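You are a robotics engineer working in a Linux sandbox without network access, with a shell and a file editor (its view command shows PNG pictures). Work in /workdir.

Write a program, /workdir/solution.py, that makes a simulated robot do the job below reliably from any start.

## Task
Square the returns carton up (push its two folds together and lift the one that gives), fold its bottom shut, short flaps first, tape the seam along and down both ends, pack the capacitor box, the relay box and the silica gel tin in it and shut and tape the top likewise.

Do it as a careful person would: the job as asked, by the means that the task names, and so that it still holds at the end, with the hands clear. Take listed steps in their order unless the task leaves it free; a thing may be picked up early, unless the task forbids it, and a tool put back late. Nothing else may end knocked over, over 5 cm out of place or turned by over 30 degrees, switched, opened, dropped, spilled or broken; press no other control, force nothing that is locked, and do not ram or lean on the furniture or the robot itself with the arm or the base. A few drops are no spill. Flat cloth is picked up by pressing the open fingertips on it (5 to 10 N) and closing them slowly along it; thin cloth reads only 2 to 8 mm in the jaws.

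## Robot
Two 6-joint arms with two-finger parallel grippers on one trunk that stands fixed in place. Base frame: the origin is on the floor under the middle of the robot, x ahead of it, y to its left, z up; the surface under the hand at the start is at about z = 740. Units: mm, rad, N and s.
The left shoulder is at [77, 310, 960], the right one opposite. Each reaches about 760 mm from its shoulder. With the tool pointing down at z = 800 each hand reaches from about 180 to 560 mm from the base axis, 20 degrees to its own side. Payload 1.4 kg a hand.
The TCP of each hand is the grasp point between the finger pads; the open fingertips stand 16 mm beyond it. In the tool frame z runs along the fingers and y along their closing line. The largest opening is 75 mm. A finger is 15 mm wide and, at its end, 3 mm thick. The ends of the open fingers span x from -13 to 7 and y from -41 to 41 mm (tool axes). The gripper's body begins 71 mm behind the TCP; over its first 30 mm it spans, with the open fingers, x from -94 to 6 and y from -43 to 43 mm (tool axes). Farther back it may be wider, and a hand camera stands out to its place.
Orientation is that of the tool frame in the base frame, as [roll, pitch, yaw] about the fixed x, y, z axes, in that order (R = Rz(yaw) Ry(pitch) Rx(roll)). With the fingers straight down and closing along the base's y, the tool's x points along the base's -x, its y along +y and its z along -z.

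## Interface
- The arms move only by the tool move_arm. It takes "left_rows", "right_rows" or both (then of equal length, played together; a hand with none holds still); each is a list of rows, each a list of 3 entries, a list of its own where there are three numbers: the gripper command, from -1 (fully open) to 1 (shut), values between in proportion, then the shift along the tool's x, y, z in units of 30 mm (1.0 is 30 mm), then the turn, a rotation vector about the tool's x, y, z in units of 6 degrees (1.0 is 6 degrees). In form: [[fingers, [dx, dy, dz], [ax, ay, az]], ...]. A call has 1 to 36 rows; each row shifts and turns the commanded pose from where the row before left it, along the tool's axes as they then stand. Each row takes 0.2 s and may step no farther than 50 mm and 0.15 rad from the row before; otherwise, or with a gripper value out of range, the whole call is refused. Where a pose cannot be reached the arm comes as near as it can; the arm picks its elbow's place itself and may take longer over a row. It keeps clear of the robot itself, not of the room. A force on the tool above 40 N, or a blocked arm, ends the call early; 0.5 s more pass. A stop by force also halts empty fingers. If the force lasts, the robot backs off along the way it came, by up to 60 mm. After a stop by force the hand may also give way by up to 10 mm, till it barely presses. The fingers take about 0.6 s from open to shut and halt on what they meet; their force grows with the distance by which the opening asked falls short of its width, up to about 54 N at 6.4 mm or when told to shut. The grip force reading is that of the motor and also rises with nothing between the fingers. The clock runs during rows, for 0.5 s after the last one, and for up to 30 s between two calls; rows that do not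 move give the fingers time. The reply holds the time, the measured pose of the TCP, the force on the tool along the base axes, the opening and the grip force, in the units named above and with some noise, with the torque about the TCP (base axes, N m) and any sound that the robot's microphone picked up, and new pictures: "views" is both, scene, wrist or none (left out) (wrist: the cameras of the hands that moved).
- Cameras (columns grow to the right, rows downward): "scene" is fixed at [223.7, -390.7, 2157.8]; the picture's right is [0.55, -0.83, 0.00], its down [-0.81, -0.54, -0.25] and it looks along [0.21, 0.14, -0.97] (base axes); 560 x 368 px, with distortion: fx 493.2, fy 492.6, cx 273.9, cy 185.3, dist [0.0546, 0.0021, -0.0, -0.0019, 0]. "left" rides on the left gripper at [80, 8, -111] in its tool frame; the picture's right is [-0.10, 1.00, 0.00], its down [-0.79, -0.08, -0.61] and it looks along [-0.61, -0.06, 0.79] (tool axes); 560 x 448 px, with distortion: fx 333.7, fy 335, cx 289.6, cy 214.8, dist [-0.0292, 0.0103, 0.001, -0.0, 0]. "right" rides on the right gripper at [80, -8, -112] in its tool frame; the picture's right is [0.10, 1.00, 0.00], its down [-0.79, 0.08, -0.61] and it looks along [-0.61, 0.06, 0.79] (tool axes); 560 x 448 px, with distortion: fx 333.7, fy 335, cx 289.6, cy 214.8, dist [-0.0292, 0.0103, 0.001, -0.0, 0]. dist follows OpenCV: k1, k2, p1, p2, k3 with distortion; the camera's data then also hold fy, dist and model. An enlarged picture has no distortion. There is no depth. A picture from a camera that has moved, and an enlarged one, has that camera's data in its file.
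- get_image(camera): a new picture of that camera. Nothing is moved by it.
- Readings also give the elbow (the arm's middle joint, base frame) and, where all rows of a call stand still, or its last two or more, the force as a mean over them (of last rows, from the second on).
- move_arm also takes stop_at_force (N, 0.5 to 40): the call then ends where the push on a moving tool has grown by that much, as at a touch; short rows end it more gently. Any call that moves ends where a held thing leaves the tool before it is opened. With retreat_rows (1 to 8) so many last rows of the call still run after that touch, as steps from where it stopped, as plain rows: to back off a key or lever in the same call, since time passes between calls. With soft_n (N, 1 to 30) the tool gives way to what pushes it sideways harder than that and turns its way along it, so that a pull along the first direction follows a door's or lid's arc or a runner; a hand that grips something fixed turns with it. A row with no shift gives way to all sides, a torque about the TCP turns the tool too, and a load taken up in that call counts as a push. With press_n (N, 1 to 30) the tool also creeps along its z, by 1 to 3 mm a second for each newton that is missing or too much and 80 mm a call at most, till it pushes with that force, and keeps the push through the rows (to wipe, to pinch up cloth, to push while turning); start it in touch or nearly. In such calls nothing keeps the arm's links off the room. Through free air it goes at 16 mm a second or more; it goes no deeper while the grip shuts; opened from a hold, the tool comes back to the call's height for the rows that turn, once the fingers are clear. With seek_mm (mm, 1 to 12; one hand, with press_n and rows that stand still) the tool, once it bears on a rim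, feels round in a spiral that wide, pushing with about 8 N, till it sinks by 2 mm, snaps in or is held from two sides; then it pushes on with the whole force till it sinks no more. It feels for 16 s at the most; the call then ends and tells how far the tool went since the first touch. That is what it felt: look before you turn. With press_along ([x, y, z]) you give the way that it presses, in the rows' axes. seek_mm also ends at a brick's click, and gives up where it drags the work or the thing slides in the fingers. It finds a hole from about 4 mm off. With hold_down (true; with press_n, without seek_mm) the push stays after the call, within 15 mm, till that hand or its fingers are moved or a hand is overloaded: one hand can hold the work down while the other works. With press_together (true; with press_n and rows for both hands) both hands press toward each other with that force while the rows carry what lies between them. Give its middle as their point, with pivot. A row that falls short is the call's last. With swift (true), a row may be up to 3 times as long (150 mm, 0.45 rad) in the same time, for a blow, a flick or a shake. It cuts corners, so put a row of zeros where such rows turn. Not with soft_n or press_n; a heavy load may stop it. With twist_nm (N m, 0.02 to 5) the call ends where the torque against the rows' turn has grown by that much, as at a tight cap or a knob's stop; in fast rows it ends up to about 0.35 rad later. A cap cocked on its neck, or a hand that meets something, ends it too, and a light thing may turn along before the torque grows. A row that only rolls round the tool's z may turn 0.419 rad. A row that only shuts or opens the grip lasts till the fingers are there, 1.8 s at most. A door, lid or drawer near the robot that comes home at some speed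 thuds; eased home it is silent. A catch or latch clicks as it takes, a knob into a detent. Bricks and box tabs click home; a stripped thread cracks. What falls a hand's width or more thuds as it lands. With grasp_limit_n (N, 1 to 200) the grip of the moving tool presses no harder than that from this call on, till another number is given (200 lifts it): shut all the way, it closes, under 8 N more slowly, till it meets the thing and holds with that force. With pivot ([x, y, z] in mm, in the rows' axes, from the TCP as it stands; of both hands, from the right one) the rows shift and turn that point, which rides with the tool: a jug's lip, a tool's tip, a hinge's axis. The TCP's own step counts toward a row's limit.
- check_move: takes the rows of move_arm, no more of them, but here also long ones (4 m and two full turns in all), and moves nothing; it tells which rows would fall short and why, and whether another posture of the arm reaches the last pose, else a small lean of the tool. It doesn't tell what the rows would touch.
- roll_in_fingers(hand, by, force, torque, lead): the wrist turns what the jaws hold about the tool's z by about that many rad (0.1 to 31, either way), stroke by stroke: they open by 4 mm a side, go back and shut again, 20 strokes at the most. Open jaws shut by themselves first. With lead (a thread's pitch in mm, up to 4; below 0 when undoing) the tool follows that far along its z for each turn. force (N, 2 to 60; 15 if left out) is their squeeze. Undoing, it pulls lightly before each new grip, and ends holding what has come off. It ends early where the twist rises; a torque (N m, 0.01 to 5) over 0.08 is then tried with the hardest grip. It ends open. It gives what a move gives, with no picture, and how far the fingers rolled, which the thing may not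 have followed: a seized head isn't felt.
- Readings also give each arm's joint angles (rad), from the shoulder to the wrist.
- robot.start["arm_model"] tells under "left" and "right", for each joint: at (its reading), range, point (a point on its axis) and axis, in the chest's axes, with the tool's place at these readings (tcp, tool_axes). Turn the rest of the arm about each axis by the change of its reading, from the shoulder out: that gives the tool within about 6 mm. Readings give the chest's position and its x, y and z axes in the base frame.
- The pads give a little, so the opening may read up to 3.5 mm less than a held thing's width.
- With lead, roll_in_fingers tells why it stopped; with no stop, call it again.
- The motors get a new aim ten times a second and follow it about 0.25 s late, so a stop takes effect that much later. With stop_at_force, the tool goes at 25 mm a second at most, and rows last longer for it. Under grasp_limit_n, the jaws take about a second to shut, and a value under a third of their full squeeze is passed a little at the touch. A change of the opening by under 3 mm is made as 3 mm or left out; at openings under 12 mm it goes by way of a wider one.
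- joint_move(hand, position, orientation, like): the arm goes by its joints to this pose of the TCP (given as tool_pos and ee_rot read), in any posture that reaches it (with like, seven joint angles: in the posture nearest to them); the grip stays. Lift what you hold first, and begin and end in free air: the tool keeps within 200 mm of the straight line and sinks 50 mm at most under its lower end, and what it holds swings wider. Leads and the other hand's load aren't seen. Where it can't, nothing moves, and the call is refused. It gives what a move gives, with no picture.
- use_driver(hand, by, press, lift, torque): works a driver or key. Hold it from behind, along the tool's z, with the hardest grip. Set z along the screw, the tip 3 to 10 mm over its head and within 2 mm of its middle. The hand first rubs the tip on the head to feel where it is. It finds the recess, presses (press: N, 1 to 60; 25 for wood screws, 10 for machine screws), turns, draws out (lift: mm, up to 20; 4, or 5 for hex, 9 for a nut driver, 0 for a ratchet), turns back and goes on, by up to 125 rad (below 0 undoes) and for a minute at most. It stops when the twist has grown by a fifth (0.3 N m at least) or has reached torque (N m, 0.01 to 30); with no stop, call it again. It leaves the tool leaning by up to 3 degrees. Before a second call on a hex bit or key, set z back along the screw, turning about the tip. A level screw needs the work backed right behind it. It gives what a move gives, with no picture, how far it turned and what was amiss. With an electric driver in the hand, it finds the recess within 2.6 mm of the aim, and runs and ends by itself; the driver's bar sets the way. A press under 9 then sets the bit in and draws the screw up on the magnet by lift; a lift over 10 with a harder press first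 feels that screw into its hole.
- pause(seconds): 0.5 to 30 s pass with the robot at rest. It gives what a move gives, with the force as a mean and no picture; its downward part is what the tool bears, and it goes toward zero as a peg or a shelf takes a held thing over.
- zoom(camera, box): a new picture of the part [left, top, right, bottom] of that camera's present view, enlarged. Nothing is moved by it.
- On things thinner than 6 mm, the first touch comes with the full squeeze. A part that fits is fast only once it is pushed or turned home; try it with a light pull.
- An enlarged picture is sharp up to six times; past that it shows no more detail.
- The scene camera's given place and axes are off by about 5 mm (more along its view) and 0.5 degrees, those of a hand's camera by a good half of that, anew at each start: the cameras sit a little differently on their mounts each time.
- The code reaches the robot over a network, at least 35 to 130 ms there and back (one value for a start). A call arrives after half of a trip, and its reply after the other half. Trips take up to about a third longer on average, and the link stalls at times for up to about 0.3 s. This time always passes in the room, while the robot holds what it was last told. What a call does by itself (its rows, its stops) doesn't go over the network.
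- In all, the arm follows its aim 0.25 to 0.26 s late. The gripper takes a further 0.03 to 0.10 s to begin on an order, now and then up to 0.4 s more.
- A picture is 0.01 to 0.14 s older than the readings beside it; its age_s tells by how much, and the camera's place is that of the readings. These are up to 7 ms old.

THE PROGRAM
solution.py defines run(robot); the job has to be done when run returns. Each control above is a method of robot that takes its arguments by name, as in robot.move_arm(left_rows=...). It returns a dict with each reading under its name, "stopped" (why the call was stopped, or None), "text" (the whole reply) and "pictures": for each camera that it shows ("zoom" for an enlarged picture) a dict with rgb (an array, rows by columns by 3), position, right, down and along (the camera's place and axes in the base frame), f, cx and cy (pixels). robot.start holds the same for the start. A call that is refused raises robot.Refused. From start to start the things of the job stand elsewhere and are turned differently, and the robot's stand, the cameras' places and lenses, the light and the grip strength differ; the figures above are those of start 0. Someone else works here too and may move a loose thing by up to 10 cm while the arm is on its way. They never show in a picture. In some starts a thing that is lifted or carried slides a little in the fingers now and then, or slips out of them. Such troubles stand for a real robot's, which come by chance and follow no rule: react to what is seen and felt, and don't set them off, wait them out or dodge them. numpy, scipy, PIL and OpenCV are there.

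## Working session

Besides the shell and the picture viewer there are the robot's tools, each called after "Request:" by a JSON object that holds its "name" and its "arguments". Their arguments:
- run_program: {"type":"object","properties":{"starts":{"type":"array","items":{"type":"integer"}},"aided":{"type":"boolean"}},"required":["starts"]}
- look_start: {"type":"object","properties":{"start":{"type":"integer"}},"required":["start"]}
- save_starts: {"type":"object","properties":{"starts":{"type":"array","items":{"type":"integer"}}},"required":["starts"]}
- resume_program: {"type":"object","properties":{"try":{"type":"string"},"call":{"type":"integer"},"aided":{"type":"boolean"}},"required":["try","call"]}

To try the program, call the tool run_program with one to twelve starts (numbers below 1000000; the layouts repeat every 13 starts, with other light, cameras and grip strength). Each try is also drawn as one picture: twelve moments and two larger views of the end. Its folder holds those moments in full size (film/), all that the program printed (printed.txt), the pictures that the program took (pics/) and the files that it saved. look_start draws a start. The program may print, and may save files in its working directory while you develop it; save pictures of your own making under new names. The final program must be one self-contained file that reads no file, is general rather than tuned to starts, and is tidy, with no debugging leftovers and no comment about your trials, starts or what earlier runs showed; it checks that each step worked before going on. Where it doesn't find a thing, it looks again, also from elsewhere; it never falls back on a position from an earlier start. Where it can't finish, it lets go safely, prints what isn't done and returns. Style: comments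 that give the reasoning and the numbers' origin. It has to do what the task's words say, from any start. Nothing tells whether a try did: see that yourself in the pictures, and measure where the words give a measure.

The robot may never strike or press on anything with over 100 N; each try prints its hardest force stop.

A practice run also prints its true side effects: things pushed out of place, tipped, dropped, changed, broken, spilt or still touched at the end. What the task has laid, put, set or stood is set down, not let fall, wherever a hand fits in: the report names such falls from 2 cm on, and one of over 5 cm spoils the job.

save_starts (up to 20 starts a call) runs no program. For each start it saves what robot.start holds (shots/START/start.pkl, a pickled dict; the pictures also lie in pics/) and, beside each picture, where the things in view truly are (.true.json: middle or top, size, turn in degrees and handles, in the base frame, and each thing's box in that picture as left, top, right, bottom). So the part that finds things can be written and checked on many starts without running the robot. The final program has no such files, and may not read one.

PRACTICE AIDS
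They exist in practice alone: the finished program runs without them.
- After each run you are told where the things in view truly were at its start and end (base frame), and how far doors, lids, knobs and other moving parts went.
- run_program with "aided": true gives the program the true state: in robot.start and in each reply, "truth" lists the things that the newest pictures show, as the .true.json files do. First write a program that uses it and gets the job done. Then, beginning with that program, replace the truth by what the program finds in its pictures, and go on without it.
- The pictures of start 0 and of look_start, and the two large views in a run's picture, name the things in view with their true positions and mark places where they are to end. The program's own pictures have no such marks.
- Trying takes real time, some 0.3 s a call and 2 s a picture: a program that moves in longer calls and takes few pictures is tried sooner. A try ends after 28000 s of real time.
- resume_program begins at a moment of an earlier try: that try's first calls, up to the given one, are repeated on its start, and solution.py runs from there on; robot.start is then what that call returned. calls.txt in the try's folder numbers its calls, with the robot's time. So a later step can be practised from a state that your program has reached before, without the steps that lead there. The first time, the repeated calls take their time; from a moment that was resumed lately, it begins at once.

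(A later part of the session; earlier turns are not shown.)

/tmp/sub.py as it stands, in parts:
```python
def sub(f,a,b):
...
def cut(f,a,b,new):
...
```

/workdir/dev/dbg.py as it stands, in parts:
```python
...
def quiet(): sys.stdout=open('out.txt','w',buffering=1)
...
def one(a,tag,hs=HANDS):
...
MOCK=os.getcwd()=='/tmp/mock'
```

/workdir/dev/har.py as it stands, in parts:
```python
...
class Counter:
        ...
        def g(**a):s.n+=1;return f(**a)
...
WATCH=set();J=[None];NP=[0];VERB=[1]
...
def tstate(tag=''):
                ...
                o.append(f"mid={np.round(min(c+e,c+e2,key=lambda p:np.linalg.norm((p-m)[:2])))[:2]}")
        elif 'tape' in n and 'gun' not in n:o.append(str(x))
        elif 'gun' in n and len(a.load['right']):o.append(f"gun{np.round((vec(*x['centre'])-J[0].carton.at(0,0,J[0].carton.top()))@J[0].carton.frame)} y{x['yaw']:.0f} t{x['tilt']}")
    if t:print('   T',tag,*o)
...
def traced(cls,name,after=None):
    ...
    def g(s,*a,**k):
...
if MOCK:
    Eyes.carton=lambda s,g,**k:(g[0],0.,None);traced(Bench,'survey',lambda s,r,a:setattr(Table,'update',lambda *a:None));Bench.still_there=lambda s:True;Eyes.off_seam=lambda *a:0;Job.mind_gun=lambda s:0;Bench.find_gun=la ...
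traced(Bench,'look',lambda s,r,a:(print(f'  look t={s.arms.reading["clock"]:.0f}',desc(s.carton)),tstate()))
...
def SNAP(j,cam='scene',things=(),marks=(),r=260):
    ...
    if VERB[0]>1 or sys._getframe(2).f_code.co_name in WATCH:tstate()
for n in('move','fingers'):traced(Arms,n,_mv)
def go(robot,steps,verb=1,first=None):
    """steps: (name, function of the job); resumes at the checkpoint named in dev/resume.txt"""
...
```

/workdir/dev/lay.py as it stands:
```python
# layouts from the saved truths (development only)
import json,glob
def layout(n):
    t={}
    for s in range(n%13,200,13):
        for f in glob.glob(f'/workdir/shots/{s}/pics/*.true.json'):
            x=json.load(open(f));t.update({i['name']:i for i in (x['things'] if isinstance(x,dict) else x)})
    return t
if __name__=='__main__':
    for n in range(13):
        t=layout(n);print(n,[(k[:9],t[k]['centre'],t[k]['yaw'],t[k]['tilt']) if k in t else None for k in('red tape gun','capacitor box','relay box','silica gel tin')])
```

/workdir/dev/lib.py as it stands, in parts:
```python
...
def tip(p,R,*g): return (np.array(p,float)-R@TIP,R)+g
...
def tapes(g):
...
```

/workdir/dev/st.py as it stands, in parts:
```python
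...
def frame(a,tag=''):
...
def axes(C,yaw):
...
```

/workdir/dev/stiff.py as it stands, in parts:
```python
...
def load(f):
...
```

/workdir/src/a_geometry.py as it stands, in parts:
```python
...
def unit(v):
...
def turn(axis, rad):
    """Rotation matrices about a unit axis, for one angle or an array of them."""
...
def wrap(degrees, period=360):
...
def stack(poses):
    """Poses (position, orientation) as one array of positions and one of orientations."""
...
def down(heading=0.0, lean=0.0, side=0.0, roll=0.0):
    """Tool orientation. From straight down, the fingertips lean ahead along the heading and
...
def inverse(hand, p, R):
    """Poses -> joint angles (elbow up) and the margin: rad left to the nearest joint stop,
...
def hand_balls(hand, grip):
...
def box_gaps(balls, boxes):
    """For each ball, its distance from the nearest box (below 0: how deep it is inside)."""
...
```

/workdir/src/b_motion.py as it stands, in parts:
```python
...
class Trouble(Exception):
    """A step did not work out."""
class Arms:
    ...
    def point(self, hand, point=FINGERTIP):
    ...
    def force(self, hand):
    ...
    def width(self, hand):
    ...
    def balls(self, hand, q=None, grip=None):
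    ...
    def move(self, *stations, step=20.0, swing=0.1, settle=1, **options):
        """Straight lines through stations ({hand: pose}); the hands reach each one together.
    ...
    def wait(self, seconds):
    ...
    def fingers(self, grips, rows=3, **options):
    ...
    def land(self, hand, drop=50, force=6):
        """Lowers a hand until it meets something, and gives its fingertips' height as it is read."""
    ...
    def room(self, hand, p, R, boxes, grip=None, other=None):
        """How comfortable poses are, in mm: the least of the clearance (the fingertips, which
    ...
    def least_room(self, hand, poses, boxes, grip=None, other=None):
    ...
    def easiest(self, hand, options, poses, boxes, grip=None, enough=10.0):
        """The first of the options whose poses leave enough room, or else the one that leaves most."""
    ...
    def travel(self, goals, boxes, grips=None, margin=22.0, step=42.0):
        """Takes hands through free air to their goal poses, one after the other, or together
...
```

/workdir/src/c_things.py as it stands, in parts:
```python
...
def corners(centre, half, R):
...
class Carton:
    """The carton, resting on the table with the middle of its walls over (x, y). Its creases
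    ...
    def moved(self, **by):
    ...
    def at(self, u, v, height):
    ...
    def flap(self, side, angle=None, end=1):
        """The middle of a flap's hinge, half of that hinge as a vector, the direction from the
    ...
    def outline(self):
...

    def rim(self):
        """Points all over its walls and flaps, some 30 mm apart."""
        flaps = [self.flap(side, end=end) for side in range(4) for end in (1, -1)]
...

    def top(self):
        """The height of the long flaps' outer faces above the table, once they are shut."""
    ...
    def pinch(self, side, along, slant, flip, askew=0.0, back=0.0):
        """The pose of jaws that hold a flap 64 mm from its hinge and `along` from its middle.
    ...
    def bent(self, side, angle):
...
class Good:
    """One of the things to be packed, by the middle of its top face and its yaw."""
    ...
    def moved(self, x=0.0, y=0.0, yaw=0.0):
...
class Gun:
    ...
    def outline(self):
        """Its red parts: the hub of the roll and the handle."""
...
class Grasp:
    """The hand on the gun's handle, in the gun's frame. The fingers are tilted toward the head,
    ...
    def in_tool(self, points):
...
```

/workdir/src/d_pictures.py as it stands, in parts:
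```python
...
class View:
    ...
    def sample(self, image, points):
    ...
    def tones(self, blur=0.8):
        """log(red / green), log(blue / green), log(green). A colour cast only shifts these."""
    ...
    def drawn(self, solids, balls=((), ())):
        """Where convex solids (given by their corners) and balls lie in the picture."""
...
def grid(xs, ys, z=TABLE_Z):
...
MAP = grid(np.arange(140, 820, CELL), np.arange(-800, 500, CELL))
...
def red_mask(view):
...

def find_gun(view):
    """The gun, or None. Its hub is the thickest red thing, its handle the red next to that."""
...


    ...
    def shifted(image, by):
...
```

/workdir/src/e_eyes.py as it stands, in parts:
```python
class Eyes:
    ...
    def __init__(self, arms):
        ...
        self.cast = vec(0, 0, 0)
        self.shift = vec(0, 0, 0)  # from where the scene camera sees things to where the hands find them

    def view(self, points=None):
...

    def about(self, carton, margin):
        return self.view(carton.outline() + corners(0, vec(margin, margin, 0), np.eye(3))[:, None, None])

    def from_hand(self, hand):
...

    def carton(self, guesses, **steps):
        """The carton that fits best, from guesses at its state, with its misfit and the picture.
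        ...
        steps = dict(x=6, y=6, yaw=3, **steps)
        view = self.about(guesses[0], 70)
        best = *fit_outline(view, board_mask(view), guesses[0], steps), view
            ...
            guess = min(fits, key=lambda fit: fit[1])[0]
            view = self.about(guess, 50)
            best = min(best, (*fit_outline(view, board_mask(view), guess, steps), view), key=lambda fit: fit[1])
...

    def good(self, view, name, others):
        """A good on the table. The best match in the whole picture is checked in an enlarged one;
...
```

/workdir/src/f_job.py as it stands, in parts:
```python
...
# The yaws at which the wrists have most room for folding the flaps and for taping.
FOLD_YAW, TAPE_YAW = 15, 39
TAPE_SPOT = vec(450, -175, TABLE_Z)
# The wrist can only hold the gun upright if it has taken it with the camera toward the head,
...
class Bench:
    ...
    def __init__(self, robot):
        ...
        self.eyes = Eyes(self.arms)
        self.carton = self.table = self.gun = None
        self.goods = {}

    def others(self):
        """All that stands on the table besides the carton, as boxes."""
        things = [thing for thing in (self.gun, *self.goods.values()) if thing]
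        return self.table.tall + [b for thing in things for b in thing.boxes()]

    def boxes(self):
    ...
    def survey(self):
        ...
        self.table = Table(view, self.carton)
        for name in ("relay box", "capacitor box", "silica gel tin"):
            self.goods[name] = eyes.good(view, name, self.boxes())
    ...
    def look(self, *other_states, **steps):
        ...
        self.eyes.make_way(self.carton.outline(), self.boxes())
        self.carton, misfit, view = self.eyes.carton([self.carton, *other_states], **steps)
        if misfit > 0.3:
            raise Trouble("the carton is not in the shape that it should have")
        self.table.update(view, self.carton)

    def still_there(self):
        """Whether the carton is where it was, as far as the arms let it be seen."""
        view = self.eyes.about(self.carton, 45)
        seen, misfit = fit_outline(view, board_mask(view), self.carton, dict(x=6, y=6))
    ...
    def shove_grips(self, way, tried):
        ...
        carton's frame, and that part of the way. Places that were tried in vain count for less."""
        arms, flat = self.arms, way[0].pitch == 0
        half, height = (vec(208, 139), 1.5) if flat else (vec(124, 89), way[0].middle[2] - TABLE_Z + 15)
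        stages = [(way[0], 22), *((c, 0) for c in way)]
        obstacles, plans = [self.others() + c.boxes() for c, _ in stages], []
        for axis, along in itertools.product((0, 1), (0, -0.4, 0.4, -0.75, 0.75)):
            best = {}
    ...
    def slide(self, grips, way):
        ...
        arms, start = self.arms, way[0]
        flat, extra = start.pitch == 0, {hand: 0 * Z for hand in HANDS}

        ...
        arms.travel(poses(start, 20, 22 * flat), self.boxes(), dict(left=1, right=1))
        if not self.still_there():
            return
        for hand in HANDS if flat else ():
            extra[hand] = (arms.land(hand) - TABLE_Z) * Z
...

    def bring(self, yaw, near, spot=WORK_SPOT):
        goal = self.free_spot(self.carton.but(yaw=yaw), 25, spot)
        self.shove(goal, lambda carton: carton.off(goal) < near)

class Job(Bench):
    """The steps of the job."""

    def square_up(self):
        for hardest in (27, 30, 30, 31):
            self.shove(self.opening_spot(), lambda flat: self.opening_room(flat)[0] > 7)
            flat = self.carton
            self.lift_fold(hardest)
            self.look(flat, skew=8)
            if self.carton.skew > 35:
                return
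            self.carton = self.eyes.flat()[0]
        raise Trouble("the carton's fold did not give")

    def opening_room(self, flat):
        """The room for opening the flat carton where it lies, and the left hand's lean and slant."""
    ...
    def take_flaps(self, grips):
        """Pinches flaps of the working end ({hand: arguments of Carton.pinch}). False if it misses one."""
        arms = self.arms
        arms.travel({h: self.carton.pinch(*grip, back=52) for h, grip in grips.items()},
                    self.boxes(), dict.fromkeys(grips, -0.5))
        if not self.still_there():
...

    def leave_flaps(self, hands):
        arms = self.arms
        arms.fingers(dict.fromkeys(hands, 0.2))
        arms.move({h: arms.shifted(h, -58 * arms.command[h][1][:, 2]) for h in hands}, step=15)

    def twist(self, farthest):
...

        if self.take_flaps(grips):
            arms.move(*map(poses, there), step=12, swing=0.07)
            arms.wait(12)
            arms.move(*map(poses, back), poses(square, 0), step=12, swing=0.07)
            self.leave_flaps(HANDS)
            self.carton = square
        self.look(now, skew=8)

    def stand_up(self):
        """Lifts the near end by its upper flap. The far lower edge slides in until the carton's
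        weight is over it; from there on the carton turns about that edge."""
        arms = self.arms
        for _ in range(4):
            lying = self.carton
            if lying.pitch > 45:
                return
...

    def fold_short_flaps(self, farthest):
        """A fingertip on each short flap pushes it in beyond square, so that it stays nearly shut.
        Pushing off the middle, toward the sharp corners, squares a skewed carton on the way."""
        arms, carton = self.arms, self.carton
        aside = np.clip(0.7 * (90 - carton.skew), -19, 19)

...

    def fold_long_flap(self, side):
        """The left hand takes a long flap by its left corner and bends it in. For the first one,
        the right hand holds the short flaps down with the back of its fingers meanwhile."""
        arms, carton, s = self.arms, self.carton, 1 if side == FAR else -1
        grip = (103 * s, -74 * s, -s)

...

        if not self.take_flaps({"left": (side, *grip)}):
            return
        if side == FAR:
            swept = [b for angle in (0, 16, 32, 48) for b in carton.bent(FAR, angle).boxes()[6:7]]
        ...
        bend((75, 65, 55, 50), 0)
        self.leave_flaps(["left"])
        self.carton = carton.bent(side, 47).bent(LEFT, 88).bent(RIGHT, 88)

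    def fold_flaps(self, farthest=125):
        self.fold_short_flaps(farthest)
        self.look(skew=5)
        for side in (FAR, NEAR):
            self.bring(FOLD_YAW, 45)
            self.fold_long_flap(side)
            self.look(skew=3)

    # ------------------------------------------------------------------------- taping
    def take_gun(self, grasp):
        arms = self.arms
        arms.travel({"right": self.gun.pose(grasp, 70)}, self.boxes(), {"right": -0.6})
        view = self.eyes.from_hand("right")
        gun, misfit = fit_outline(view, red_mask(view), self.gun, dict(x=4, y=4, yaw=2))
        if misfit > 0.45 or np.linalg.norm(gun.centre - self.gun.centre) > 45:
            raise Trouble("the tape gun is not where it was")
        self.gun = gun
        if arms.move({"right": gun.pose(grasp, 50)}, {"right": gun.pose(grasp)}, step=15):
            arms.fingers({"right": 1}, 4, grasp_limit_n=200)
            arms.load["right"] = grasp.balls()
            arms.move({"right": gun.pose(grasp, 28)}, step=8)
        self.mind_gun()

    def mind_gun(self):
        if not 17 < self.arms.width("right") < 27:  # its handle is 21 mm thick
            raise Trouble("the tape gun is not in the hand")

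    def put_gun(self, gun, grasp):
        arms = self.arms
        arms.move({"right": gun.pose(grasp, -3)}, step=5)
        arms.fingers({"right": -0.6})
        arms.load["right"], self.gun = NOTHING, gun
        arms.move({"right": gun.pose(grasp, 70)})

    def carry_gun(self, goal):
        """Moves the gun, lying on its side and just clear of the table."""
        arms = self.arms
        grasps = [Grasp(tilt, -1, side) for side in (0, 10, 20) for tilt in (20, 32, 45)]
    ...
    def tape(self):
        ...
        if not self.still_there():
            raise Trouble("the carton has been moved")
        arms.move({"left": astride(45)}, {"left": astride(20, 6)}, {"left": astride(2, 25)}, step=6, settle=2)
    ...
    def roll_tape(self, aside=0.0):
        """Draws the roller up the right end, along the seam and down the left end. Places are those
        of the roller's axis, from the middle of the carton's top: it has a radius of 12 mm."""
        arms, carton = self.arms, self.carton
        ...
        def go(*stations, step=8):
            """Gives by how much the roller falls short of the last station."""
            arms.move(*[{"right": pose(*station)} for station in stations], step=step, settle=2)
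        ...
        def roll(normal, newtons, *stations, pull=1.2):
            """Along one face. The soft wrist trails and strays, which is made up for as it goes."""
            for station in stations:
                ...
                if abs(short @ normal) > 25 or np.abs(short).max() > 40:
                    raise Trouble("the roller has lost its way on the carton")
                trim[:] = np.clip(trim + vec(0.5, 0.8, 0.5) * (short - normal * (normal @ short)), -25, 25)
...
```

View /tmp/a.png

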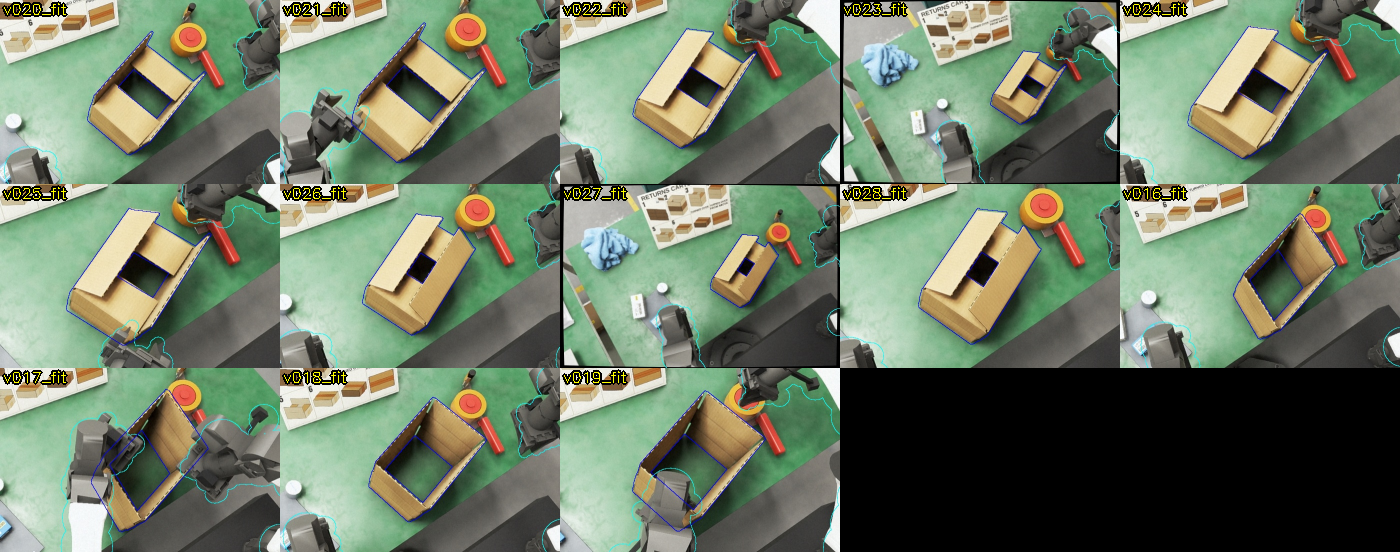

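```bash
cd /workdir; export OMP_NUM_THREADS=1 OPENBLAS_NUM_THREADS=1
cat > /tmp/t.py <<'E'
import sys;sys.path.insert(0,'/workdir/dev')
from har import *
j=pickle.load(open('/workdir/runs/063_start6/ck_flip.pkl','rb'))[0];a=j.arms
def pose(c,u,v,h,head,lean):
    R=down(c.yaw+head,lean);return c.at(u,v,8+h+26),R
for x,y,yaw in ((440,-160,15),(440,-160,0),(400,-200,15),(400,-200,0),(400,-200,30),(380,-220,-15),(400,-200,50),(400,-200,70),(420,-200,90)):
    c=Carton(x,y,yaw,under=SHUT);B=c.boxes();o=[]
    for u in (-60,-45,-20,0,20,45,60):
        best=(-99,)
        for head in (90,-90):
            for lean in range(-45,46,5):
                P=[pose(c,u,0,h,head,lean) for h in (210,170,130,90,55,0)]
                r=min(a.least_room('right',P,B,-0.7),a.least_room('right',[pose(c,u,v,0,head,lean) for v in(-33,33)],[],-0.7))
                best=max(best,(round(r),head,lean))
        o.append(best)
    print(x,y,yaw,o)
E
python3 /tmp/t.py
```

```text
440 -160 15 [(-2, 90, 25), (-1, 90, 15), (-2, 90, 15), (-5, 90, 10), (-5, -90, 15), (-4, -90, 15), (-5, 90, 15)]
440 -160 0 [(5, 90, 30), (6, 90, 20), (4, 90, 15), (0, 90, 5), (0, 90, 25), (-1, 90, 10), (-1, 90, 15)]
400 -200 15 [(-4, 90, 25), (-2, 90, 15), (-3, 90, 15), (-5, 90, 10), (-4, -90, 15), (-3, -90, 15), (-5, 90, 15)]
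400 -200 0 [(2, 90, 30), (4, 90, 20), (2, 90, 15), (-1, 90, 5), (-3, 90, 25), (-2, 90, 10), (-2, 90, -30)]
400 -200 30 [(-4, -90, 20), (-3, -90, 10), (-4, -90, 25), (-2, -90, 5), (1, -90, 15), (2, -90, 20), (2, -90, 25)]
380 -220 -15 [(10, 90, 35), (11, 90, 25), (8, 90, 10), (4, 90, 5), (1, 90, -5), (2, 90, -15), (2, 90, 15)]
400 -200 50 [(2, -90, 15), (2, -90, 25), (4, -90, -5), (6, -90, 0), (10, -90, 10), (14, -90, 25), (14, -90, 35)]
400 -200 70 [(2, -90, 15), (2, -90, 25), (0, -90, 25), (4, -90, 5), (12, -90, 10), (17, -90, 25), (18, -90, 40)]
420 -200 90 [(2, -90, 15), (2, -90, 25), (0, -90, 25), (4, -90, 5), (8, -90, 10), (17, -90, 25), (18, -90, 40)]
```

```bash
cd /workdir; export OMP_NUM_THREADS=1 OPENBLAS_NUM_THREADS=1
cat > /tmp/t.py <<'E'
import sys;sys.path.insert(0,'/workdir/dev')
from har import *
j=pickle.load(open('/workdir/runs/063_start6/ck_flip.pkl','rb'))[0];a=j.arms
def pose(c,u,v,h,head,lean,side=0):
    R=down(c.yaw+head,lean,side);return c.at(u,v,40+h),R
c=Carton(440,-160,15,under=SHUT);B=c.boxes()
for u,head,lean in ((-45,90,20),(-45,90,30),(-45,90,40),(55,-90,20),(55,-90,30),(55,-90,40),(0,90,5),(55,90,-15)):
  for v in (-33,0,33):
    q,m=inverse('right',*pose(c,u,v,0,head,lean));g=box_gaps(a.balls('right',q,-.7),B);g[FINGERTIP_BALLS]=99
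    i=np.argsort(g)[:4];print(u,head,lean,v,round(m,2),[(int(k),round(g[k])) for k in i])
print(len(hand_balls('right',0)))
E
python3 /tmp/t.py
```

```text
-45 90 20 -33 0.68 [(8, -4), (7, -3), (9, -2), (6, 1)]
-45 90 20 0 0.59 [(47, 2), (19, 9), (9, 9), (22, 13)]
-45 90 20 33 0.43 [(47, -7), (18, -4), (46, -3), (17, -3)]
-45 90 30 -33 0.6 [(8, -4), (7, -3), (9, -2), (6, 1)]
-45 90 30 0 0.59 [(47, -2), (35, 12), (46, 21), (9, 25)]
-45 90 30 33 0.45 [(47, -12), (46, -8), (18, -4), (17, -3)]
-45 90 40 -33 0.52 [(8, -4), (7, -3), (9, -2), (6, 1)]
-45 90 40 0 0.52 [(47, -9), (35, 3), (46, 18), (8, 29)]
-45 90 40 33 0.45 [(47, -23), (46, -15), (18, -4), (17, -3)]
55 -90 20 -33 0.5 [(18, -4), (17, -3), (19, -2), (9, -1)]
55 -90 20 0 0.5 [(19, -1), (9, -1), (47, -1), (21, 3)]
55 -90 20 33 0.44 [(47, -10), (46, -5), (8, -4), (7, -3)]
55 -90 30 -33 0.4 [(18, -4), (17, -3), (19, -2), (16, 1)]
55 -90 30 0 0.41 [(47, -6), (9, 15), (19, 15), (46, 19)]
55 -90 30 33 0.42 [(47, -17), (46, -10), (8, -4), (7, -3)]
55 -90 40 -33 0.3 [(18, -4), (17, -3), (19, -2), (16, 1)]
55 -90 40 0 0.31 [(47, -9), (35, 13), (46, 18), (8, 29)]
55 -90 40 33 0.32 [(47, -28), (46, -15), (8, -4), (7, -3)]
0 90 5 -33 0.67 [(8, -4), (7, -3), (9, -2), (6, 1)]
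0 90 5 0 0.58 [(47, -1), (35, 4), (46, 22), (18, 29)]
0 90 5 33 0.42 [(47, -11), (46, -6), (18, -4), (17, -3)]
55 90 -15 -33 0.67 [(35, -8), (8, -4), (7, -3), (9, -2)]
55 90 -15 0 0.57 [(47, -9), (35, -8), (46, 18), (8, 29)]
55 90 -15 33 0.41 [(47, -28), (46, -16), (35, -8), (18, -4)]
36
```

```bash
cd /workdir; export OMP_NUM_THREADS=1 OPENBLAS_NUM_THREADS=1; cp -r src /tmp/src_bak_063
cat > /tmp/e.py <<'E'
import sys;sys.path.insert(0,'dev')
from sub import *
# ---- things
sub('c_things.py','''    def rim(self):
        """Points all over its walls and flaps, some 30 mm apart."""''','''    def well(self):
        """All that is not inside the open carton, up to the height of its flaps."""
        height = self.top() + 83
        return [box(self.at(185 * u + 33 * u, 183 * v, height / 2), (600 - 400 * abs(u), 600 - 400 * abs(v), height), self.frame)
                for u, v in ((1, 0), (-1, 0), (0, 1), (0, -1))]

    def rim(self):
        """Points all over its walls and flaps, some 30 mm apart."""'''.replace('185 * u + 33 * u','218 * u'))
sub('c_things.py','''    def rim(self):
        """Points round the top face''','''    def pose(self, hold, up=0.0):
        """The hand's pose for a hold (heading, lean, side), with the fingertips 24 mm below the top."""
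        heading, lean, side = hold
        return self.top + (up - 8) * Z, down(self.yaw + heading, lean, side)

    def balls(self, hold):
        """The good in the tool's frame, once it is held."""
        middles = np.outer((-1, 0, 1), X) * (self.size[0] - self.size[1]) / 2 + (8 - self.size[2] / 2) * Z
        return np.c_[middles @ down(0, hold[1]), [30] * 3]

    def rim(self):
        """Points round the top face''')
# ---- pictures
sub('d_pictures.py','''def find_gun(view):''','''def is_folded(view, carton, side):
    """Whether a flap is folded in: its lit face then ends against the dark inside of the carton."""
    hinge, half, out, _ = carton.flap(side)
    inward = carton.flap(side, 0)[3]
    places = hinge + 85 * out[2] * Z + grid(np.arange(32.0, 106), np.arange(-20.0, 21, 5), 0) @ [inward, unit(half), Z]
    light = np.median(view.sample(view.tones()[..., 2], places), 1)
    DEBUG(view, *places[::10, 4])
    print("      folded", side, light[::4].round(1))
    return bool(((light[:-10] - light[10:] > 0.35) & (light[:-10] > -0.6)).any())


def tape_along(view, places):
    """For each row of places, 120 mm across a seam, whether the 48 mm tape lies there. In light
    and in shade it is redder than the board, by 0.3 and more in log(red / blue)."""
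    red, blue, _ = np.moveaxis(view.sample(view.tones(), places), -1, 0)
    board = np.median((red - blue)[:, np.r_[:25, -25:0]])
    print("      tape", round(board, 2), np.sort(red - blue, 1)[::10, -36].round(1))
    return (red - blue > board + 0.2).sum(1) > 35


def find_gun(view):''')
# ---- eyes
sub('e_eyes.py','''        self.shift = vec(0, 0, 0)  # from where the scene camera sees things to where the hands find them
''','''        self.shift = vec(0, 0, 0)  # from where the scene camera sees things to where the hands find them
''')
sub('e_eyes.py','''    def about(self, carton, margin):
        return self.view(carton.outline() + corners(0, vec(margin, margin, 0), np.eye(3))[:, None, None])
''','''    def about(self, carton, margin, others=()):
        """The carton with a margin round it. Other things, such as the gun's roll, are left out."""
        view = self.view(carton.outline() + corners(0, vec(margin, margin, 0), np.eye(3))[:, None, None])
        view.hidden |= view.drawn([corners(*b) for b in others]) > view.drawn(carton.outline())
        return view
''')
sub('e_eyes.py','def carton(self, guesses, **steps):','def carton(self, guesses, others, **steps):')
sub('e_eyes.py','view = self.about(guesses[0], 70)','view = self.about(guesses[0], 70, others)')
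sub('e_eyes.py','view = self.about(guess, 50)','view = self.about(guess, 50, others)')
sub('e_eyes.py','''    def good(self, view, name, others):''','''    def tail(self, hand, carton, boxes):
        """How long a stretch of tape there is on the end wall next to this hand."""
        end = -SIDE[hand] * carton.u
        middle = carton.at(0, 0, carton.top()) + 124 * end
        view = self.peer(hand, middle - 40 * Z, end, boxes)
        taped = tape_along(view, middle + grid(np.arange(-15.0, 120), np.arange(-60.0, 60), 0) @ [-Z, carton.v, end])
        DEBUG(view, middle)
        return max((len(list(rows)) for tape, rows in itertools.groupby(taped) if tape), default=0)

    def good(self, view, name, others):''')
# ---- job
sub('f_job.py','''        self.carton, misfit, view = self.eyes.carton([self.carton, *other_states], **steps)
        if misfit > 0.3:
            raise Trouble("the carton is not in the shape that it should have")
        self.table.update(view, self.carton)
''','''        carton, misfit, view = self.eyes.carton([self.carton, *other_states], self.others(), **steps)
        if misfit > 0.3:
            raise Trouble("the carton is not in the shape that it should have")
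        self.carton = carton
        self.table.update(view, carton)
        return view
''')
sub('f_job.py','view = self.eyes.about(self.carton, 45)','view = self.eyes.about(self.carton, 45, self.others())')
E
python3 /tmp/e.py; cat dev/sub.py
```

```text
def sub(f,a,b):
    f='/workdir/src/'+f if '/' not in f else f
    s=open(f).read();assert s.count(a)==1,(f,a,s.count(a));open(f,'w').write(s.replace(a,b))
def cut(f,a,b,new):
    f='/workdir/src/'+f if '/' not in f else f
    s=open(f).read();i=s.index(a);j=s.index(b,i) if b else len(s);open(f,'w').write(s[:i]+new+s[j:])
```

```bash
cd /workdir; export OMP_NUM_THREADS=1 OPENBLAS_NUM_THREADS=1
python3 - <<'E'
s=open('src/f_job.py').read()
i=s.index('class Job(Bench):');j=s.index('    # ------------------------------------------------------------------------- taping')
open('src/f_job.py','w').write(s[:i].rstrip()+'\n')
open('src/g_folding.py','w').write('\n\n'+s[i:j].rstrip().replace('''class Job(Bench):
    """The steps of the job."""''','''class Folding(Bench):
    """Squares the carton up, folds its flaps and turns it over."""''')+'\n')
open('src/h_taping.py','w').write('\n\nclass Taping(Bench):\n    """Handles the tape gun."""\n\n'+s[j:].split('\n',1)[1])
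E
cat > /tmp/e.py <<'E'
import sys;sys.path.insert(0,'dev')
from sub import *
sub('f_job.py','''        self.goods = {}

''','''        self.goods = {}  # those still on the table, by name; None for one that has not been found
        self.held = {}  # hand: the thing as it lay when it was picked up, and the hand's hold on it
        self.trial = 0  # how often the present step has failed

''')
sub('f_job.py','''        return self.table.tall + [b for thing in things for b in thing.boxes()]
''','''        held = [thing for thing, _ in self.held.values()]
        return self.table.tall + [b for thing in things if thing not in held for b in thing.boxes()]
''')
sub('f_job.py','''    def still_there(self):
        """Whether the carton is where it was, as far as the arms let it be seen."""''','''    def still_there(self):
        """Whether the carton is where it was, as far as the arms let it be seen."""''')
sub('f_job.py','''    def bring(self, yaw, near, spot=WORK_SPOT):
''','''    def bring(self, yaw, near, spot=WORK_SPOT):
''')
cut('g_folding.py','    def square_up(self):','    def opening_room','''    def square_up(self):
        if self.carton.skew < 35:
            self.shove(self.opening_spot(), lambda flat: self.opening_room(flat)[0] > 7)
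            flat = self.carton
            self.lift_fold(30 if self.trial else 27)
            self.look(flat, skew=8)
        if self.carton.skew < 35:
            self.carton = self.eyes.flat()[0]
            raise Trouble("the carton's fold did not give")

''')
sub('g_folding.py','''        """Pinches flaps of the working end ({hand: arguments of Carton.pinch}). False if it misses one."""''','''        """Pinches flaps of the working end ({hand: arguments of Carton.pinch})."""''')
cut('g_folding.py','''        if not self.still_there():
            return False
        if arms.move({h: self.carton.pinch''','    def leave_flaps','''        self.expect(self.still_there(), "the carton has been moved")
        self.expect(arms.move({h: self.carton.pinch(*grip) for h, grip in grips.items()}, step=12), "a finger met a flap's edge")
        arms.fingers(dict.fromkeys(grips, 1), 4, grasp_limit_n=45)
        self.mind_flaps(grips)

    def mind_flaps(self, hands):
        self.expect(all(1 < self.arms.width(hand) < 8 for hand in hands), "a flap is not in the jaws")

''')
sub('g_folding.py','''    def leave_flaps(self, hands):
        arms = self.arms
''','''    def leave_flaps(self, hands):
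        arms = self.arms
        self.mind_flaps(hands)
''')
sub('g_folding.py','''        if self.take_flaps(grips):
            arms.move(*map(poses, there), step=12, swing=0.07)
            arms.wait(12)
            arms.move(*map(poses, back), poses(square, 0), step=12, swing=0.07)
            self.leave_flaps(HANDS)
            self.carton = square
        self.look(now, skew=8)
''','''        self.take_flaps(grips)
        arms.move(*map(poses, there), step=12, swing=0.07)
        arms.wait(12)
        arms.move(*map(poses, back), poses(square, 0), step=12, swing=0.07)
        self.carton = square
        self.leave_flaps(HANDS)
        self.look(now, skew=8)

    def true_up(self):
        """The creases spring back by some 35 degrees. A sleeve that is left askew by over 15 degrees
        collapses when its flaps are pushed."""
        if abs(self.carton.skew - 90) > 7:
            self.twist(90 + np.sign(90 - self.carton.skew) * (35 + 6 * self.trial))
        self.expect(abs(self.carton.skew - 90) < 7 + 2 * self.trial, "the carton does not stay square")
''')
cut('g_folding.py','''        arms = self.arms
        for _ in range(4):
            lying = self.carton''','    def fold_short_flaps','''        arms, lying = self.arms, self.carton
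        if lying.pitch > 45:
            return
        upright = self.free_spot(lying.but(pitch=90, yaw=FOLD_YAW, skew=max(lying.skew, 70)), 25)
        edge = lying.but(pitch=45).outline()[..., 2].argmin()
        start, end = (c.outline().reshape(-1, 3)[edge] for c in (lying, upright))
        way = []
        for pitch in (0, 12, 24, 36, 48, 58, 68, 78, 87):
            t = min(pitch / 58, 1)
            c = lying.but(pitch=pitch, yaw=lying.yaw + t * (FOLD_YAW - lying.yaw), skew=lying.skew + t * (upright.skew - lying.skew))
            x, y, _ = start + t * (end - start) - c.outline().reshape(-1, 3)[edge]
            # The flap bends a little on the way, which spares the wrist a third of the turn.
            way.append(c.moved(x=x, y=y).bent(FAR, np.interp(pitch, (0, 12, 75, 87), (-15, -5, 7, 19))))

        stages = [(c, 0) for c in way[::2]] + [(way[0], 52), (way[-1], 52)]
        grips = list(itertools.product(range(-60, 91, 30), range(-60, 61, 15), (1, -1)))
        rooms = np.array([np.min([arms.room(hand, *stack(c.pinch(FAR, *grip, back=back) for grip in grips),
                                            self.others() + c.boxes(FAR), 0) for c, back in stages], 0) for hand in HANDS])
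        # Held in the middle and straight on, the carton is least inclined to twist.
        hand, grip = np.unravel_index(np.argmax(np.minimum(rooms, 22) - np.abs(grips) @ vec(0.1, 0.12, 0)), rooms.shape)
        print("   grip", HANDS[hand], grips[grip], rooms[hand, grip], upright.middle)
        hand, grip = HANDS[hand], grips[grip]
        self.eyes.make_way(np.array([c.outline() for c in way]), self.boxes(), [OTHER[hand]])
        self.take_flaps({hand: (FAR, *grip, -15)})
        # Carried a little high, the lower edge slides without catching on the mat.
        poses = [c.pinch(FAR, *grip) for c in (*way[1:], way[-1])]
        arms.move(*[{hand: (p + up * Z, R)} for (p, R), up in zip(poses, (3, 8, 12, 12, 12, 12, 10, 6, 0))], step=15)
        self.carton = upright
        self.leave_flaps([hand])
        self.look(lying, skew=8)
        self.expect(self.carton.pitch > 45, "the carton did not stand up")

''')
sub('g_folding.py','def fold_short_flaps(self, farthest):','def fold_short_flaps(self):')
sub('g_folding.py','''        arms, carton = self.arms, self.carton
        aside = np.clip(''','''        self.bring(FOLD_YAW, 45)
        arms, carton = self.arms, self.carton
        # Over the goods there is room for 115 degrees: the flap's edge then comes down to 64 mm.
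        farthest = 115 if carton.under == SHUT else 125
        aside = np.clip(''')
cut('g_folding.py','''        if not self.still_there():
            return
        angles = np.linspace(0, farthest, 14)''','    def fold_long_flap','''        self.expect(self.still_there(), "the carton has been moved")
        self.expect(arms.move(*[poses(angle) for angle in np.linspace(0, farthest, 14)], step=7), "a short flap is blocked")
        arms.wait(20)
        arms.move(*[poses(angle) for angle in np.linspace(farthest, 65, 5)], poses(65, 30), step=12)
        self.carton = state(75)
        view = self.look(skew=5)
        self.expect(is_folded(view, self.carton, LEFT) and is_folded(view, self.carton, RIGHT), "a short flap stands open")

''')
sub('g_folding.py','''        arms, carton, s = self.arms, self.carton, 1 if side == FAR else -1
''','''        if self.carton.flaps[side]:
            return
        self.bring(FOLD_YAW, 45)
        arms, carton, s = self.arms, self.carton, 1 if side == FAR else -1
''')
sub('g_folding.py','''        if not self.take_flaps({"left": (side, *grip)}):
            return
''','''        self.take_flaps({"left": (side, *grip)})
''')
cut('g_folding.py','''        self.leave_flaps(["left"])
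''',None,'''        self.leave_flaps(["left"])
        self.carton = carton.bent(side, 47).bent(LEFT, 88).bent(RIGHT, 88)
        self.look(skew=3)

    def tip_over(self):
        """Lifts the carton between two fingertips and turns it by a quarter, its open end toward the
        robot and up. Its centre of gravity lies 13 mm from the middle toward that end. The fingertips
        press 22 mm from there, on the side that is to be up, so that its weight turns it as the wrists do."""
        arms, before = self.arms, self.carton
        after = self.free_spot(before.moved(pitch=90), 25, WORK_SPOT - 20 * X)
        pivot, u = 13 * Z + 22 * after.axes[2], before.u
        start, end = (c.middle + c.axes @ pivot for c in (before, after))
        clear = 15 + np.linalg.norm((before.outline() - start) @ np.c_[before.v, Z], axis=-1).max()
        high = [vec(x, y, TABLE_Z + clear) for x, y, _ in (start, end)]
        stages = [(start, 0, 24), (start, 0, 0), *((high[0] + t * (high[1] - high[0]), t, 0) for t in np.linspace(0, 1, 5)),
                  (end, 1, 0), (end, 1, 28)]
        obstacles = self.others() + [box((start + end) / 2, (248, 330, 500), before.frame)]

        def pose(hand, way, where, t, out, force=0.0):
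            heading, slant, first, last = way
            R = turn(u, (first + t * (last - first)) * DEG) @ turn(before.v, -SIDE[hand] * slant * DEG) @ down(before.yaw + heading)
            return tip(hand, R, where - SIDE[hand] * (124 + out) * u, force * SIDE[hand] * u if force else None)

        ways = {}
        for hand in HANDS:
            options = [(heading, slant, last + by, last) for heading in range(0, 360, 45) for slant in (22, 38, 55)
                       for by in (90, 75, 60, 40) for last in (-30, -15, 0, 15)]
            rooms = np.min([arms.room(hand, *stack(pose(hand, way, *stage) for way in options), obstacles, 1) for stage in stages], 0)
            ways[hand] = options[np.argmax(np.minimum(rooms, 10) + np.array(options) @ vec(0, -0.02, 0.1, -0.1))]
            print("   grip", ways[hand], rooms[options.index(ways[hand])])

        def poses(*stage):
            return {h: pose(h, ways[h], *stage) for h in HANDS}

        arms.travel(poses(*stages[0]), self.boxes(), dict(left=1, right=1))
        self.expect(self.still_there(), "the carton has been moved")
        arms.move(poses(start, 0, 4), poses(start, 0, 0, 8), step=6, settle=3)
        self.expect(MOCK or all(arms.force(h) @ u * -SIDE[h] > 3 for h in HANDS), "the fingertips missed the carton")
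        arms.move(*[poses(*stage, 8) for stage in stages[2:-2]], step=10, swing=0.07, settle=3)
        SNAP(self)
        arms.move(poses(end + 3 * Z, 1, 0, 8), step=6, settle=2)
        arms.move(poses(end, 1, 10), poses(*stages[-1]), step=5)
        self.carton = after

    def turn_over(self):
        if self.carton.flaps == SHUT:
            self.carton = self.carton.but(pitch=-90, flaps=OPEN, under=SHUT)
        for _ in range(4):
            self.carton = self.carton.but(pitch=pitch_of(self.look(), self.carton))
            if self.carton.pitch == 90:
                return
            self.bring(5, 50)
            self.tip_over()
        raise Trouble("the carton did not turn over")
''')
sub('f_job.py','''    def others(self):''','''    @staticmethod
    def expect(condition, trouble):
        if not condition:
            raise Trouble(trouble)

    def others(self):''')
sub('f_job.py','arms, flat = self.arms, way[0].pitch == 0','arms, flat = self.arms, way[0].skew < 35')
sub('f_job.py','flat, extra = start.pitch == 0,','flat, extra = start.skew < 35,')
sub('f_job.py','''half, height = (vec(208, 139), 1.5) if flat else (vec(124, 89), way[0].middle[2] - TABLE_Z + 15)''',
'''half, height = (vec(208, 139), 1.5) if flat else (vec(124, 89 if way[0].pitch else 52), way[0].middle[2] - TABLE_Z + 15)''')
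sub('f_job.py','for axis, along in itertools.product((0, 1), (0, -0.4, 0.4, -0.75, 0.75)):','for axis, along in itertools.product((0, 1) if flat or way[0].pitch else (0,), (0, -0.4, 0.4, -0.75, 0.75)):')
sub('d_pictures.py','def find_gun(view):','''def seam_taped(view, carton):
    """For each millimetre along the middle of the carton's upper face, whether there is tape."""
    return tape_along(view, carton.at(0, 0, 106 + 83 * (carton.under == OPEN or carton.pitch < 90))
                      + grid(np.arange(-108.0, 108), np.arange(-60.0, 60), 0) @ carton.frame.T)


def pitch_of(view, carton):
    """Which way up the carton is once its bottom is taped; its outline is much the same each way.
    It shows the tape, a wall that is evenly lit, or its shaded inside."""
    if seam_taped(view, carton.but(pitch=-90)).mean() > 0.5:
        return -90
    face = carton.at(0, -30 * (carton.pitch == 0), 183) + grid(np.arange(-100.0, 101, 4), np.arange(-64.0, 65, 4), 0) @ carton.frame.T
    low, high = np.percentile(view.sample(view.tones()[..., 2], face), (8, 92))
    print("      face", round(low, 2), round(high, 2))
    return 0 if low > -0.35 and high - low < 0.25 else 90


def find_gun(view):''')
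E
python3 /tmp/e.py
cat > src/h_taping.py <<'E'


class Taping(Bench):
    """Handles the tape gun."""

    def take_gun(self, grasp):
        arms = self.arms
        arms.travel({"right": self.gun.pose(grasp, 70)}, self.boxes(), {"right": -0.6})
        view = self.eyes.from_hand("right")
        gun, misfit = fit_outline(view, red_mask(view), self.gun, dict(x=4, y=4, yaw=2))
        self.expect(misfit < 0.45 and np.linalg.norm(gun.centre - self.gun.centre) < 45, "the tape gun is not where it was")
        self.gun = gun
        if arms.move({"right": gun.pose(grasp, 50)}, {"right": gun.pose(grasp)}, step=15):
            arms.fingers({"right": 1}, 4, grasp_limit_n=200)
            self.held["right"], arms.load["right"] = (gun, grasp), grasp.balls()
            arms.move({"right": gun.pose(grasp, 28)}, step=8)
        self.mind_gun()

    def mind_gun(self):
        self.expect(17 < self.arms.width("right") < 27, "the tape gun is not in the hand")  # its handle is 21 mm thick

    def put_gun(self, gun, grasp):
        arms = self.arms
        arms.move({"right": gun.pose(grasp, -3)}, step=5)
        arms.fingers({"right": -0.6})
        del self.held["right"]
        arms.load["right"], self.gun = NOTHING, gun
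        arms.move({"right": gun.pose(grasp, 70)})

    def carry_gun(self, goal):
        """Moves the gun to a goal unless it is there, lying on its side and just clear of the table."""
        arms = self.arms
        if np.linalg.norm(goal.centre - self.gun.centre) < 25 and abs(wrap(goal.yaw - self.gun.yaw)) < 10:
            return
        grasps = [Grasp(tilt, -1, side) for side in (0, 10, 20) for tilt in (20, 32, 45)]
        grasp = arms.easiest("right", grasps, lambda grasp: [gun.pose(grasp, up) for gun in (self.gun, goal) for up in (0, 70)],
                             self.table.tall + self.carton.boxes(), -0.6, 15)
        self.take_gun(grasp)
        gun = self.gun
        self.gun_home = self.gun_home or gun
        way = [gun.moved(t * (goal.x - gun.x), t * (goal.y - gun.y), t * wrap(goal.yaw - gun.yaw)) for t in np.linspace(0, 1, 6)]
        arms.move(*[{"right": gun.pose(grasp, 28)} for gun in way], step=15)
        self.mind_gun()
        self.put_gun(goal, grasp)

    def return_gun(self):
        home = self.gun_home
        self.carry_gun(home)
        self.find_gun()
        self.expect(np.linalg.norm(home.centre - self.gun.centre) < 25 and abs(wrap(home.yaw - self.gun.yaw)) < 10,
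                    "the tape gun is not back in its place")

    def tape(self):
        """The left hand presses the long flaps shut, astride the seam, while the right one tapes."""
        arms = self.arms
        self.bring(TAPE_YAW, 25, TAPE_SPOT)
        self.carry_gun(GUN_READY)
        carton = self.carton

        def astride(height, force=0.0):
            return tip("left", down(carton.yaw - 90, 44), carton.at(-35, 0, carton.top() + height), -force * Z)

        arms.travel({"left": astride(85)}, self.boxes(), {"left": -1})
        self.expect(self.still_there(), "the carton has been moved")
        arms.move({"left": astride(45)}, {"left": astride(20, 6)}, {"left": astride(2, 25)}, step=6, settle=2)
        self.expect(MOCK or abs(arms.point("left")[2] - TABLE_Z - carton.top()) < 20, "the flaps do not go flat")
        self.take_gun(TAPING)
        # A strip that has gone astray is covered by the next, laid a little to one side.
        self.roll_tape(carton.but(flaps=SHUT), (0, 6, -6)[self.trial % 3], 0.5 * self.trial)
        self.carton = carton.but(flaps=SHUT)
        seam = seam_taped(self.look(), self.carton).mean()
        tails = [self.eyes.tail(hand, self.carton, self.boxes()) for hand in HANDS]
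        print("      taped", seam, tails)
        # A full tail is 60 mm long. Those of the top run into those of the bottom.
        if not MOCK and (seam < 0.95 or min(tails) < (90 if carton.under == SHUT else 50)):
            self.carton = self.carton.but(flaps=carton.flaps)
            raise Trouble("the tape does not cover the seam and both ends")

    def roll_tape(self, carton, aside, harder):
        """Draws the roller up the right end, along the seam and down the left end. Places are those
        of the roller's axis, from the middle of the carton's top: it has a radius of 12 mm."""
        arms = self.arms
        roller, top = TAPING.in_tool(Gun.ROLLER), carton.at(0, 0, carton.top())
        weights = (TAPING.in_tool(vec(15, -8, 0)), 4), (vec(-44, 0, -70), 4)  # the gun and the hand
        error = vec(0, 0, 0)  # where the roller is read to be, less where it is on the carton
        trim = vec(0, 0, 0)  # what the command needs beyond that

        def pose(u, height, swing, force=0 * X):
            R = carton.frame @ turn(Y, -swing * DEG) @ np.c_[-Z, X, -Y] @ TAPING.axes
            return place("right", R, roller, top + carton.frame @ (vec(u, 0, height) + error + trim), carton.frame @ force, weights)

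        def read():
            return (arms.point("right", roller) - top) @ carton.frame

        def go(*stations, step=8):
            """Gives by how much the roller falls short of the last station."""
            arms.move(*[{"right": pose(*station)} for station in stations], step=step, settle=2)
            self.mind_gun()
            u, height = stations[-1][:2]
            short = vec(u, 0, height) + error - read()
            print("      ", np.round(stations[-1][:3]), "short", short.round(), "F", (arms.force("right") @ carton.frame + 4.5 * Z).round(), "trim", trim.round(), "err", error.round(), arms.sounds.count("rip"))
            return short

        def roll(normal, newtons, *stations, pull=1.2):
            """Along one face. The soft wrist trails and strays, which is made up for as it goes."""
            for station in stations:
                short = go((*station, -newtons * normal + pull * np.cross(normal, Y)))
                self.expect(MOCK or abs(short @ normal) < 28 and np.abs(short).max() < 40, "the roller has lost its way on the carton")
                trim[:] = np.clip(trim + vec(0.5, 0.8, 0.5) * (short - normal * (normal @ short)), -25, 25)
                error[:] -= 0.7 * normal * (normal @ short) * (not MOCK)

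        def beside(height, force=0.0):
            return tip("left", down(carton.yaw - 90, 38, -30), carton.at(-75, 66, carton.top() + height), -force * Z)

        arms.travel({"right": pose(172, -62, -8)}, self.others() + carton.boxes())
        short = go((172, -64, -8))
        error[1] = aside - short[1] - self.eyes.off_seam(carton, arms.point("right", roller))
        trim += short + error
        free = trim.copy()
        go((146, -64, -8))
        # The tape sticks from some 4 N on, and is then heard to rip off the roll.
        # Much more than that would push the carton from under the left hand.
        for newtons in vec(4.7, 5.7, 6.7) + harder:
            roll(X, newtons, (136, -64, -8), (136, -62, -8), pull=0)
            arms.sounds = []
            roll(X, newtons, (136, -50, -8), (136, -38, -8), (136, -26, -8))
            if "rip" in arms.sounds or MOCK:
                break
        roll(X, newtons, (136, -14, -8), (136, -3, -8))
        trim[::2] = free[::2]
        go((134, 8, -6, -3 * X), (126, 20, -3, -1.5 * X), (110, 22, 0, -1.2 * X))
        roll(Z, 3, (110, 12, 2))
        roll(Z, 5, (110, 12, 2), *[(u, 12, 8) for u in (90, 68, 46, 25)])
        roll(Z, 5, (25, 12, 8), pull=-0.5)
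        # The tape now holds the flaps, and the left hand can leave the seam. Should the carton
        # shift meanwhile, the roller goes with it.
        before = read()
        arms.move({"left": arms.shifted("left", 70 * Z)}, step=10)
        arms.fingers({"left": 1})
        arms.move({"left": beside(45)}, {"left": beside(10, 5)}, {"left": beside(0, 17)}, step=10, settle=2)
        error[:2] += (read() - before)[:2]
        roll(Z, 5, *[(u, 12, np.interp(u, (-112, 0), (52, 12))) for u in (0, -25, -50, -72, -94, -112)])
        # The roller drops off the far edge when its axis is 4 to 14 mm beyond, which tells where that edge is.
        for u in range(-126, -190, -9):
            edge = read()[0]
            if go((u, 12, 52, -5 * Z - 1.2 * X))[2] > 9:
                break
        error[0], trim[::2] = edge + 129, free[::2]
        go((-150, -6, 52, -1.2 * Z), (-142, -8, 52, -1.2 * Z))
        roll(-X, 4.2 + harder, (-136, -8, 52), *[(-136, height, 52) for height in (-10, -22, -34, -46, -58, -66)])
        # Drawn away by some 10 cm, the tape snaps.
        trim[:] = free
        go((-170, -58, 45), (-215, -25, 32), (-205, 50, 22), step=12)
        arms.move({"left": beside(60)}, step=10)
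        arms.travel({"right": self.gun.pose(TAPING, 28)}, self.others() + carton.boxes())
        self.mind_gun()
        self.put_gun(self.gun, TAPING)
E
cat > src/i_packing.py <<'E'


class Packing(Bench):
    """Packs the goods. The right hand reaches into the carton; the left one passes it what lies too far."""
    # Places (u, v) on the carton's floor that the hand can reach between the upright flaps.
    SLOTS = {"capacitor box": (-42, -29), "relay box": (-42, 40), "silica gel tin": (58, -12)}
    LEANS = (0, 10, 20, 30, 40)

    def hold_rooms(self, hand, goods, holds, boxes):
        """The room for each hold (columns) on each of some goods (rows), on it and above it."""
        p, R = stack(good.pose(hold) for good in goods for hold in holds)
        rooms = [self.arms.room(hand, p + by, R, boxes, -1) for by in (0 * Z, 50 * Z, R @ vec(20, 0, -75))]
        return np.min(rooms, 0).reshape(len(goods), len(holds))

    def best_hold(self, hand, good, lean, boxes):
        """The best hold with this lean, and its worth: the room, less a share for being askew.
        Jaws that are up to 24 degrees off a box's sides still pull it straight as they shut."""
        headings = range(0, 360, 15) if good.round else [way + off for way in (0, 180) for off in (0, -12, 12, -24, 24)]
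        holds = list(itertools.product(headings, [lean], (0, -10, 10, -20, 20)))
        askew = [0.35 * abs(side) + 0.3 * abs(wrap(heading, 180)) * (not good.round) for heading, _, side in holds]
        worth = np.minimum(self.hold_rooms(hand, [good], holds, boxes)[0], 15) - askew
        return worth.max(), holds[worth.argmax()]

    def slot(self, name):
        """The good where it is to stand in the carton, the places it passes on the way down, and the hold."""
        carton, (u, v), height = self.carton, self.SLOTS[name], Good.SIZES[name][2]
        way = [Good(name, carton.at(u, share * v, 8 + height + up), carton.yaw + 90)
               for up, share in ((215, 0), (170, 0), (125, 0), (80, 0), (60, 1), (0, 1))]
        return way

    def find_good(self, name):
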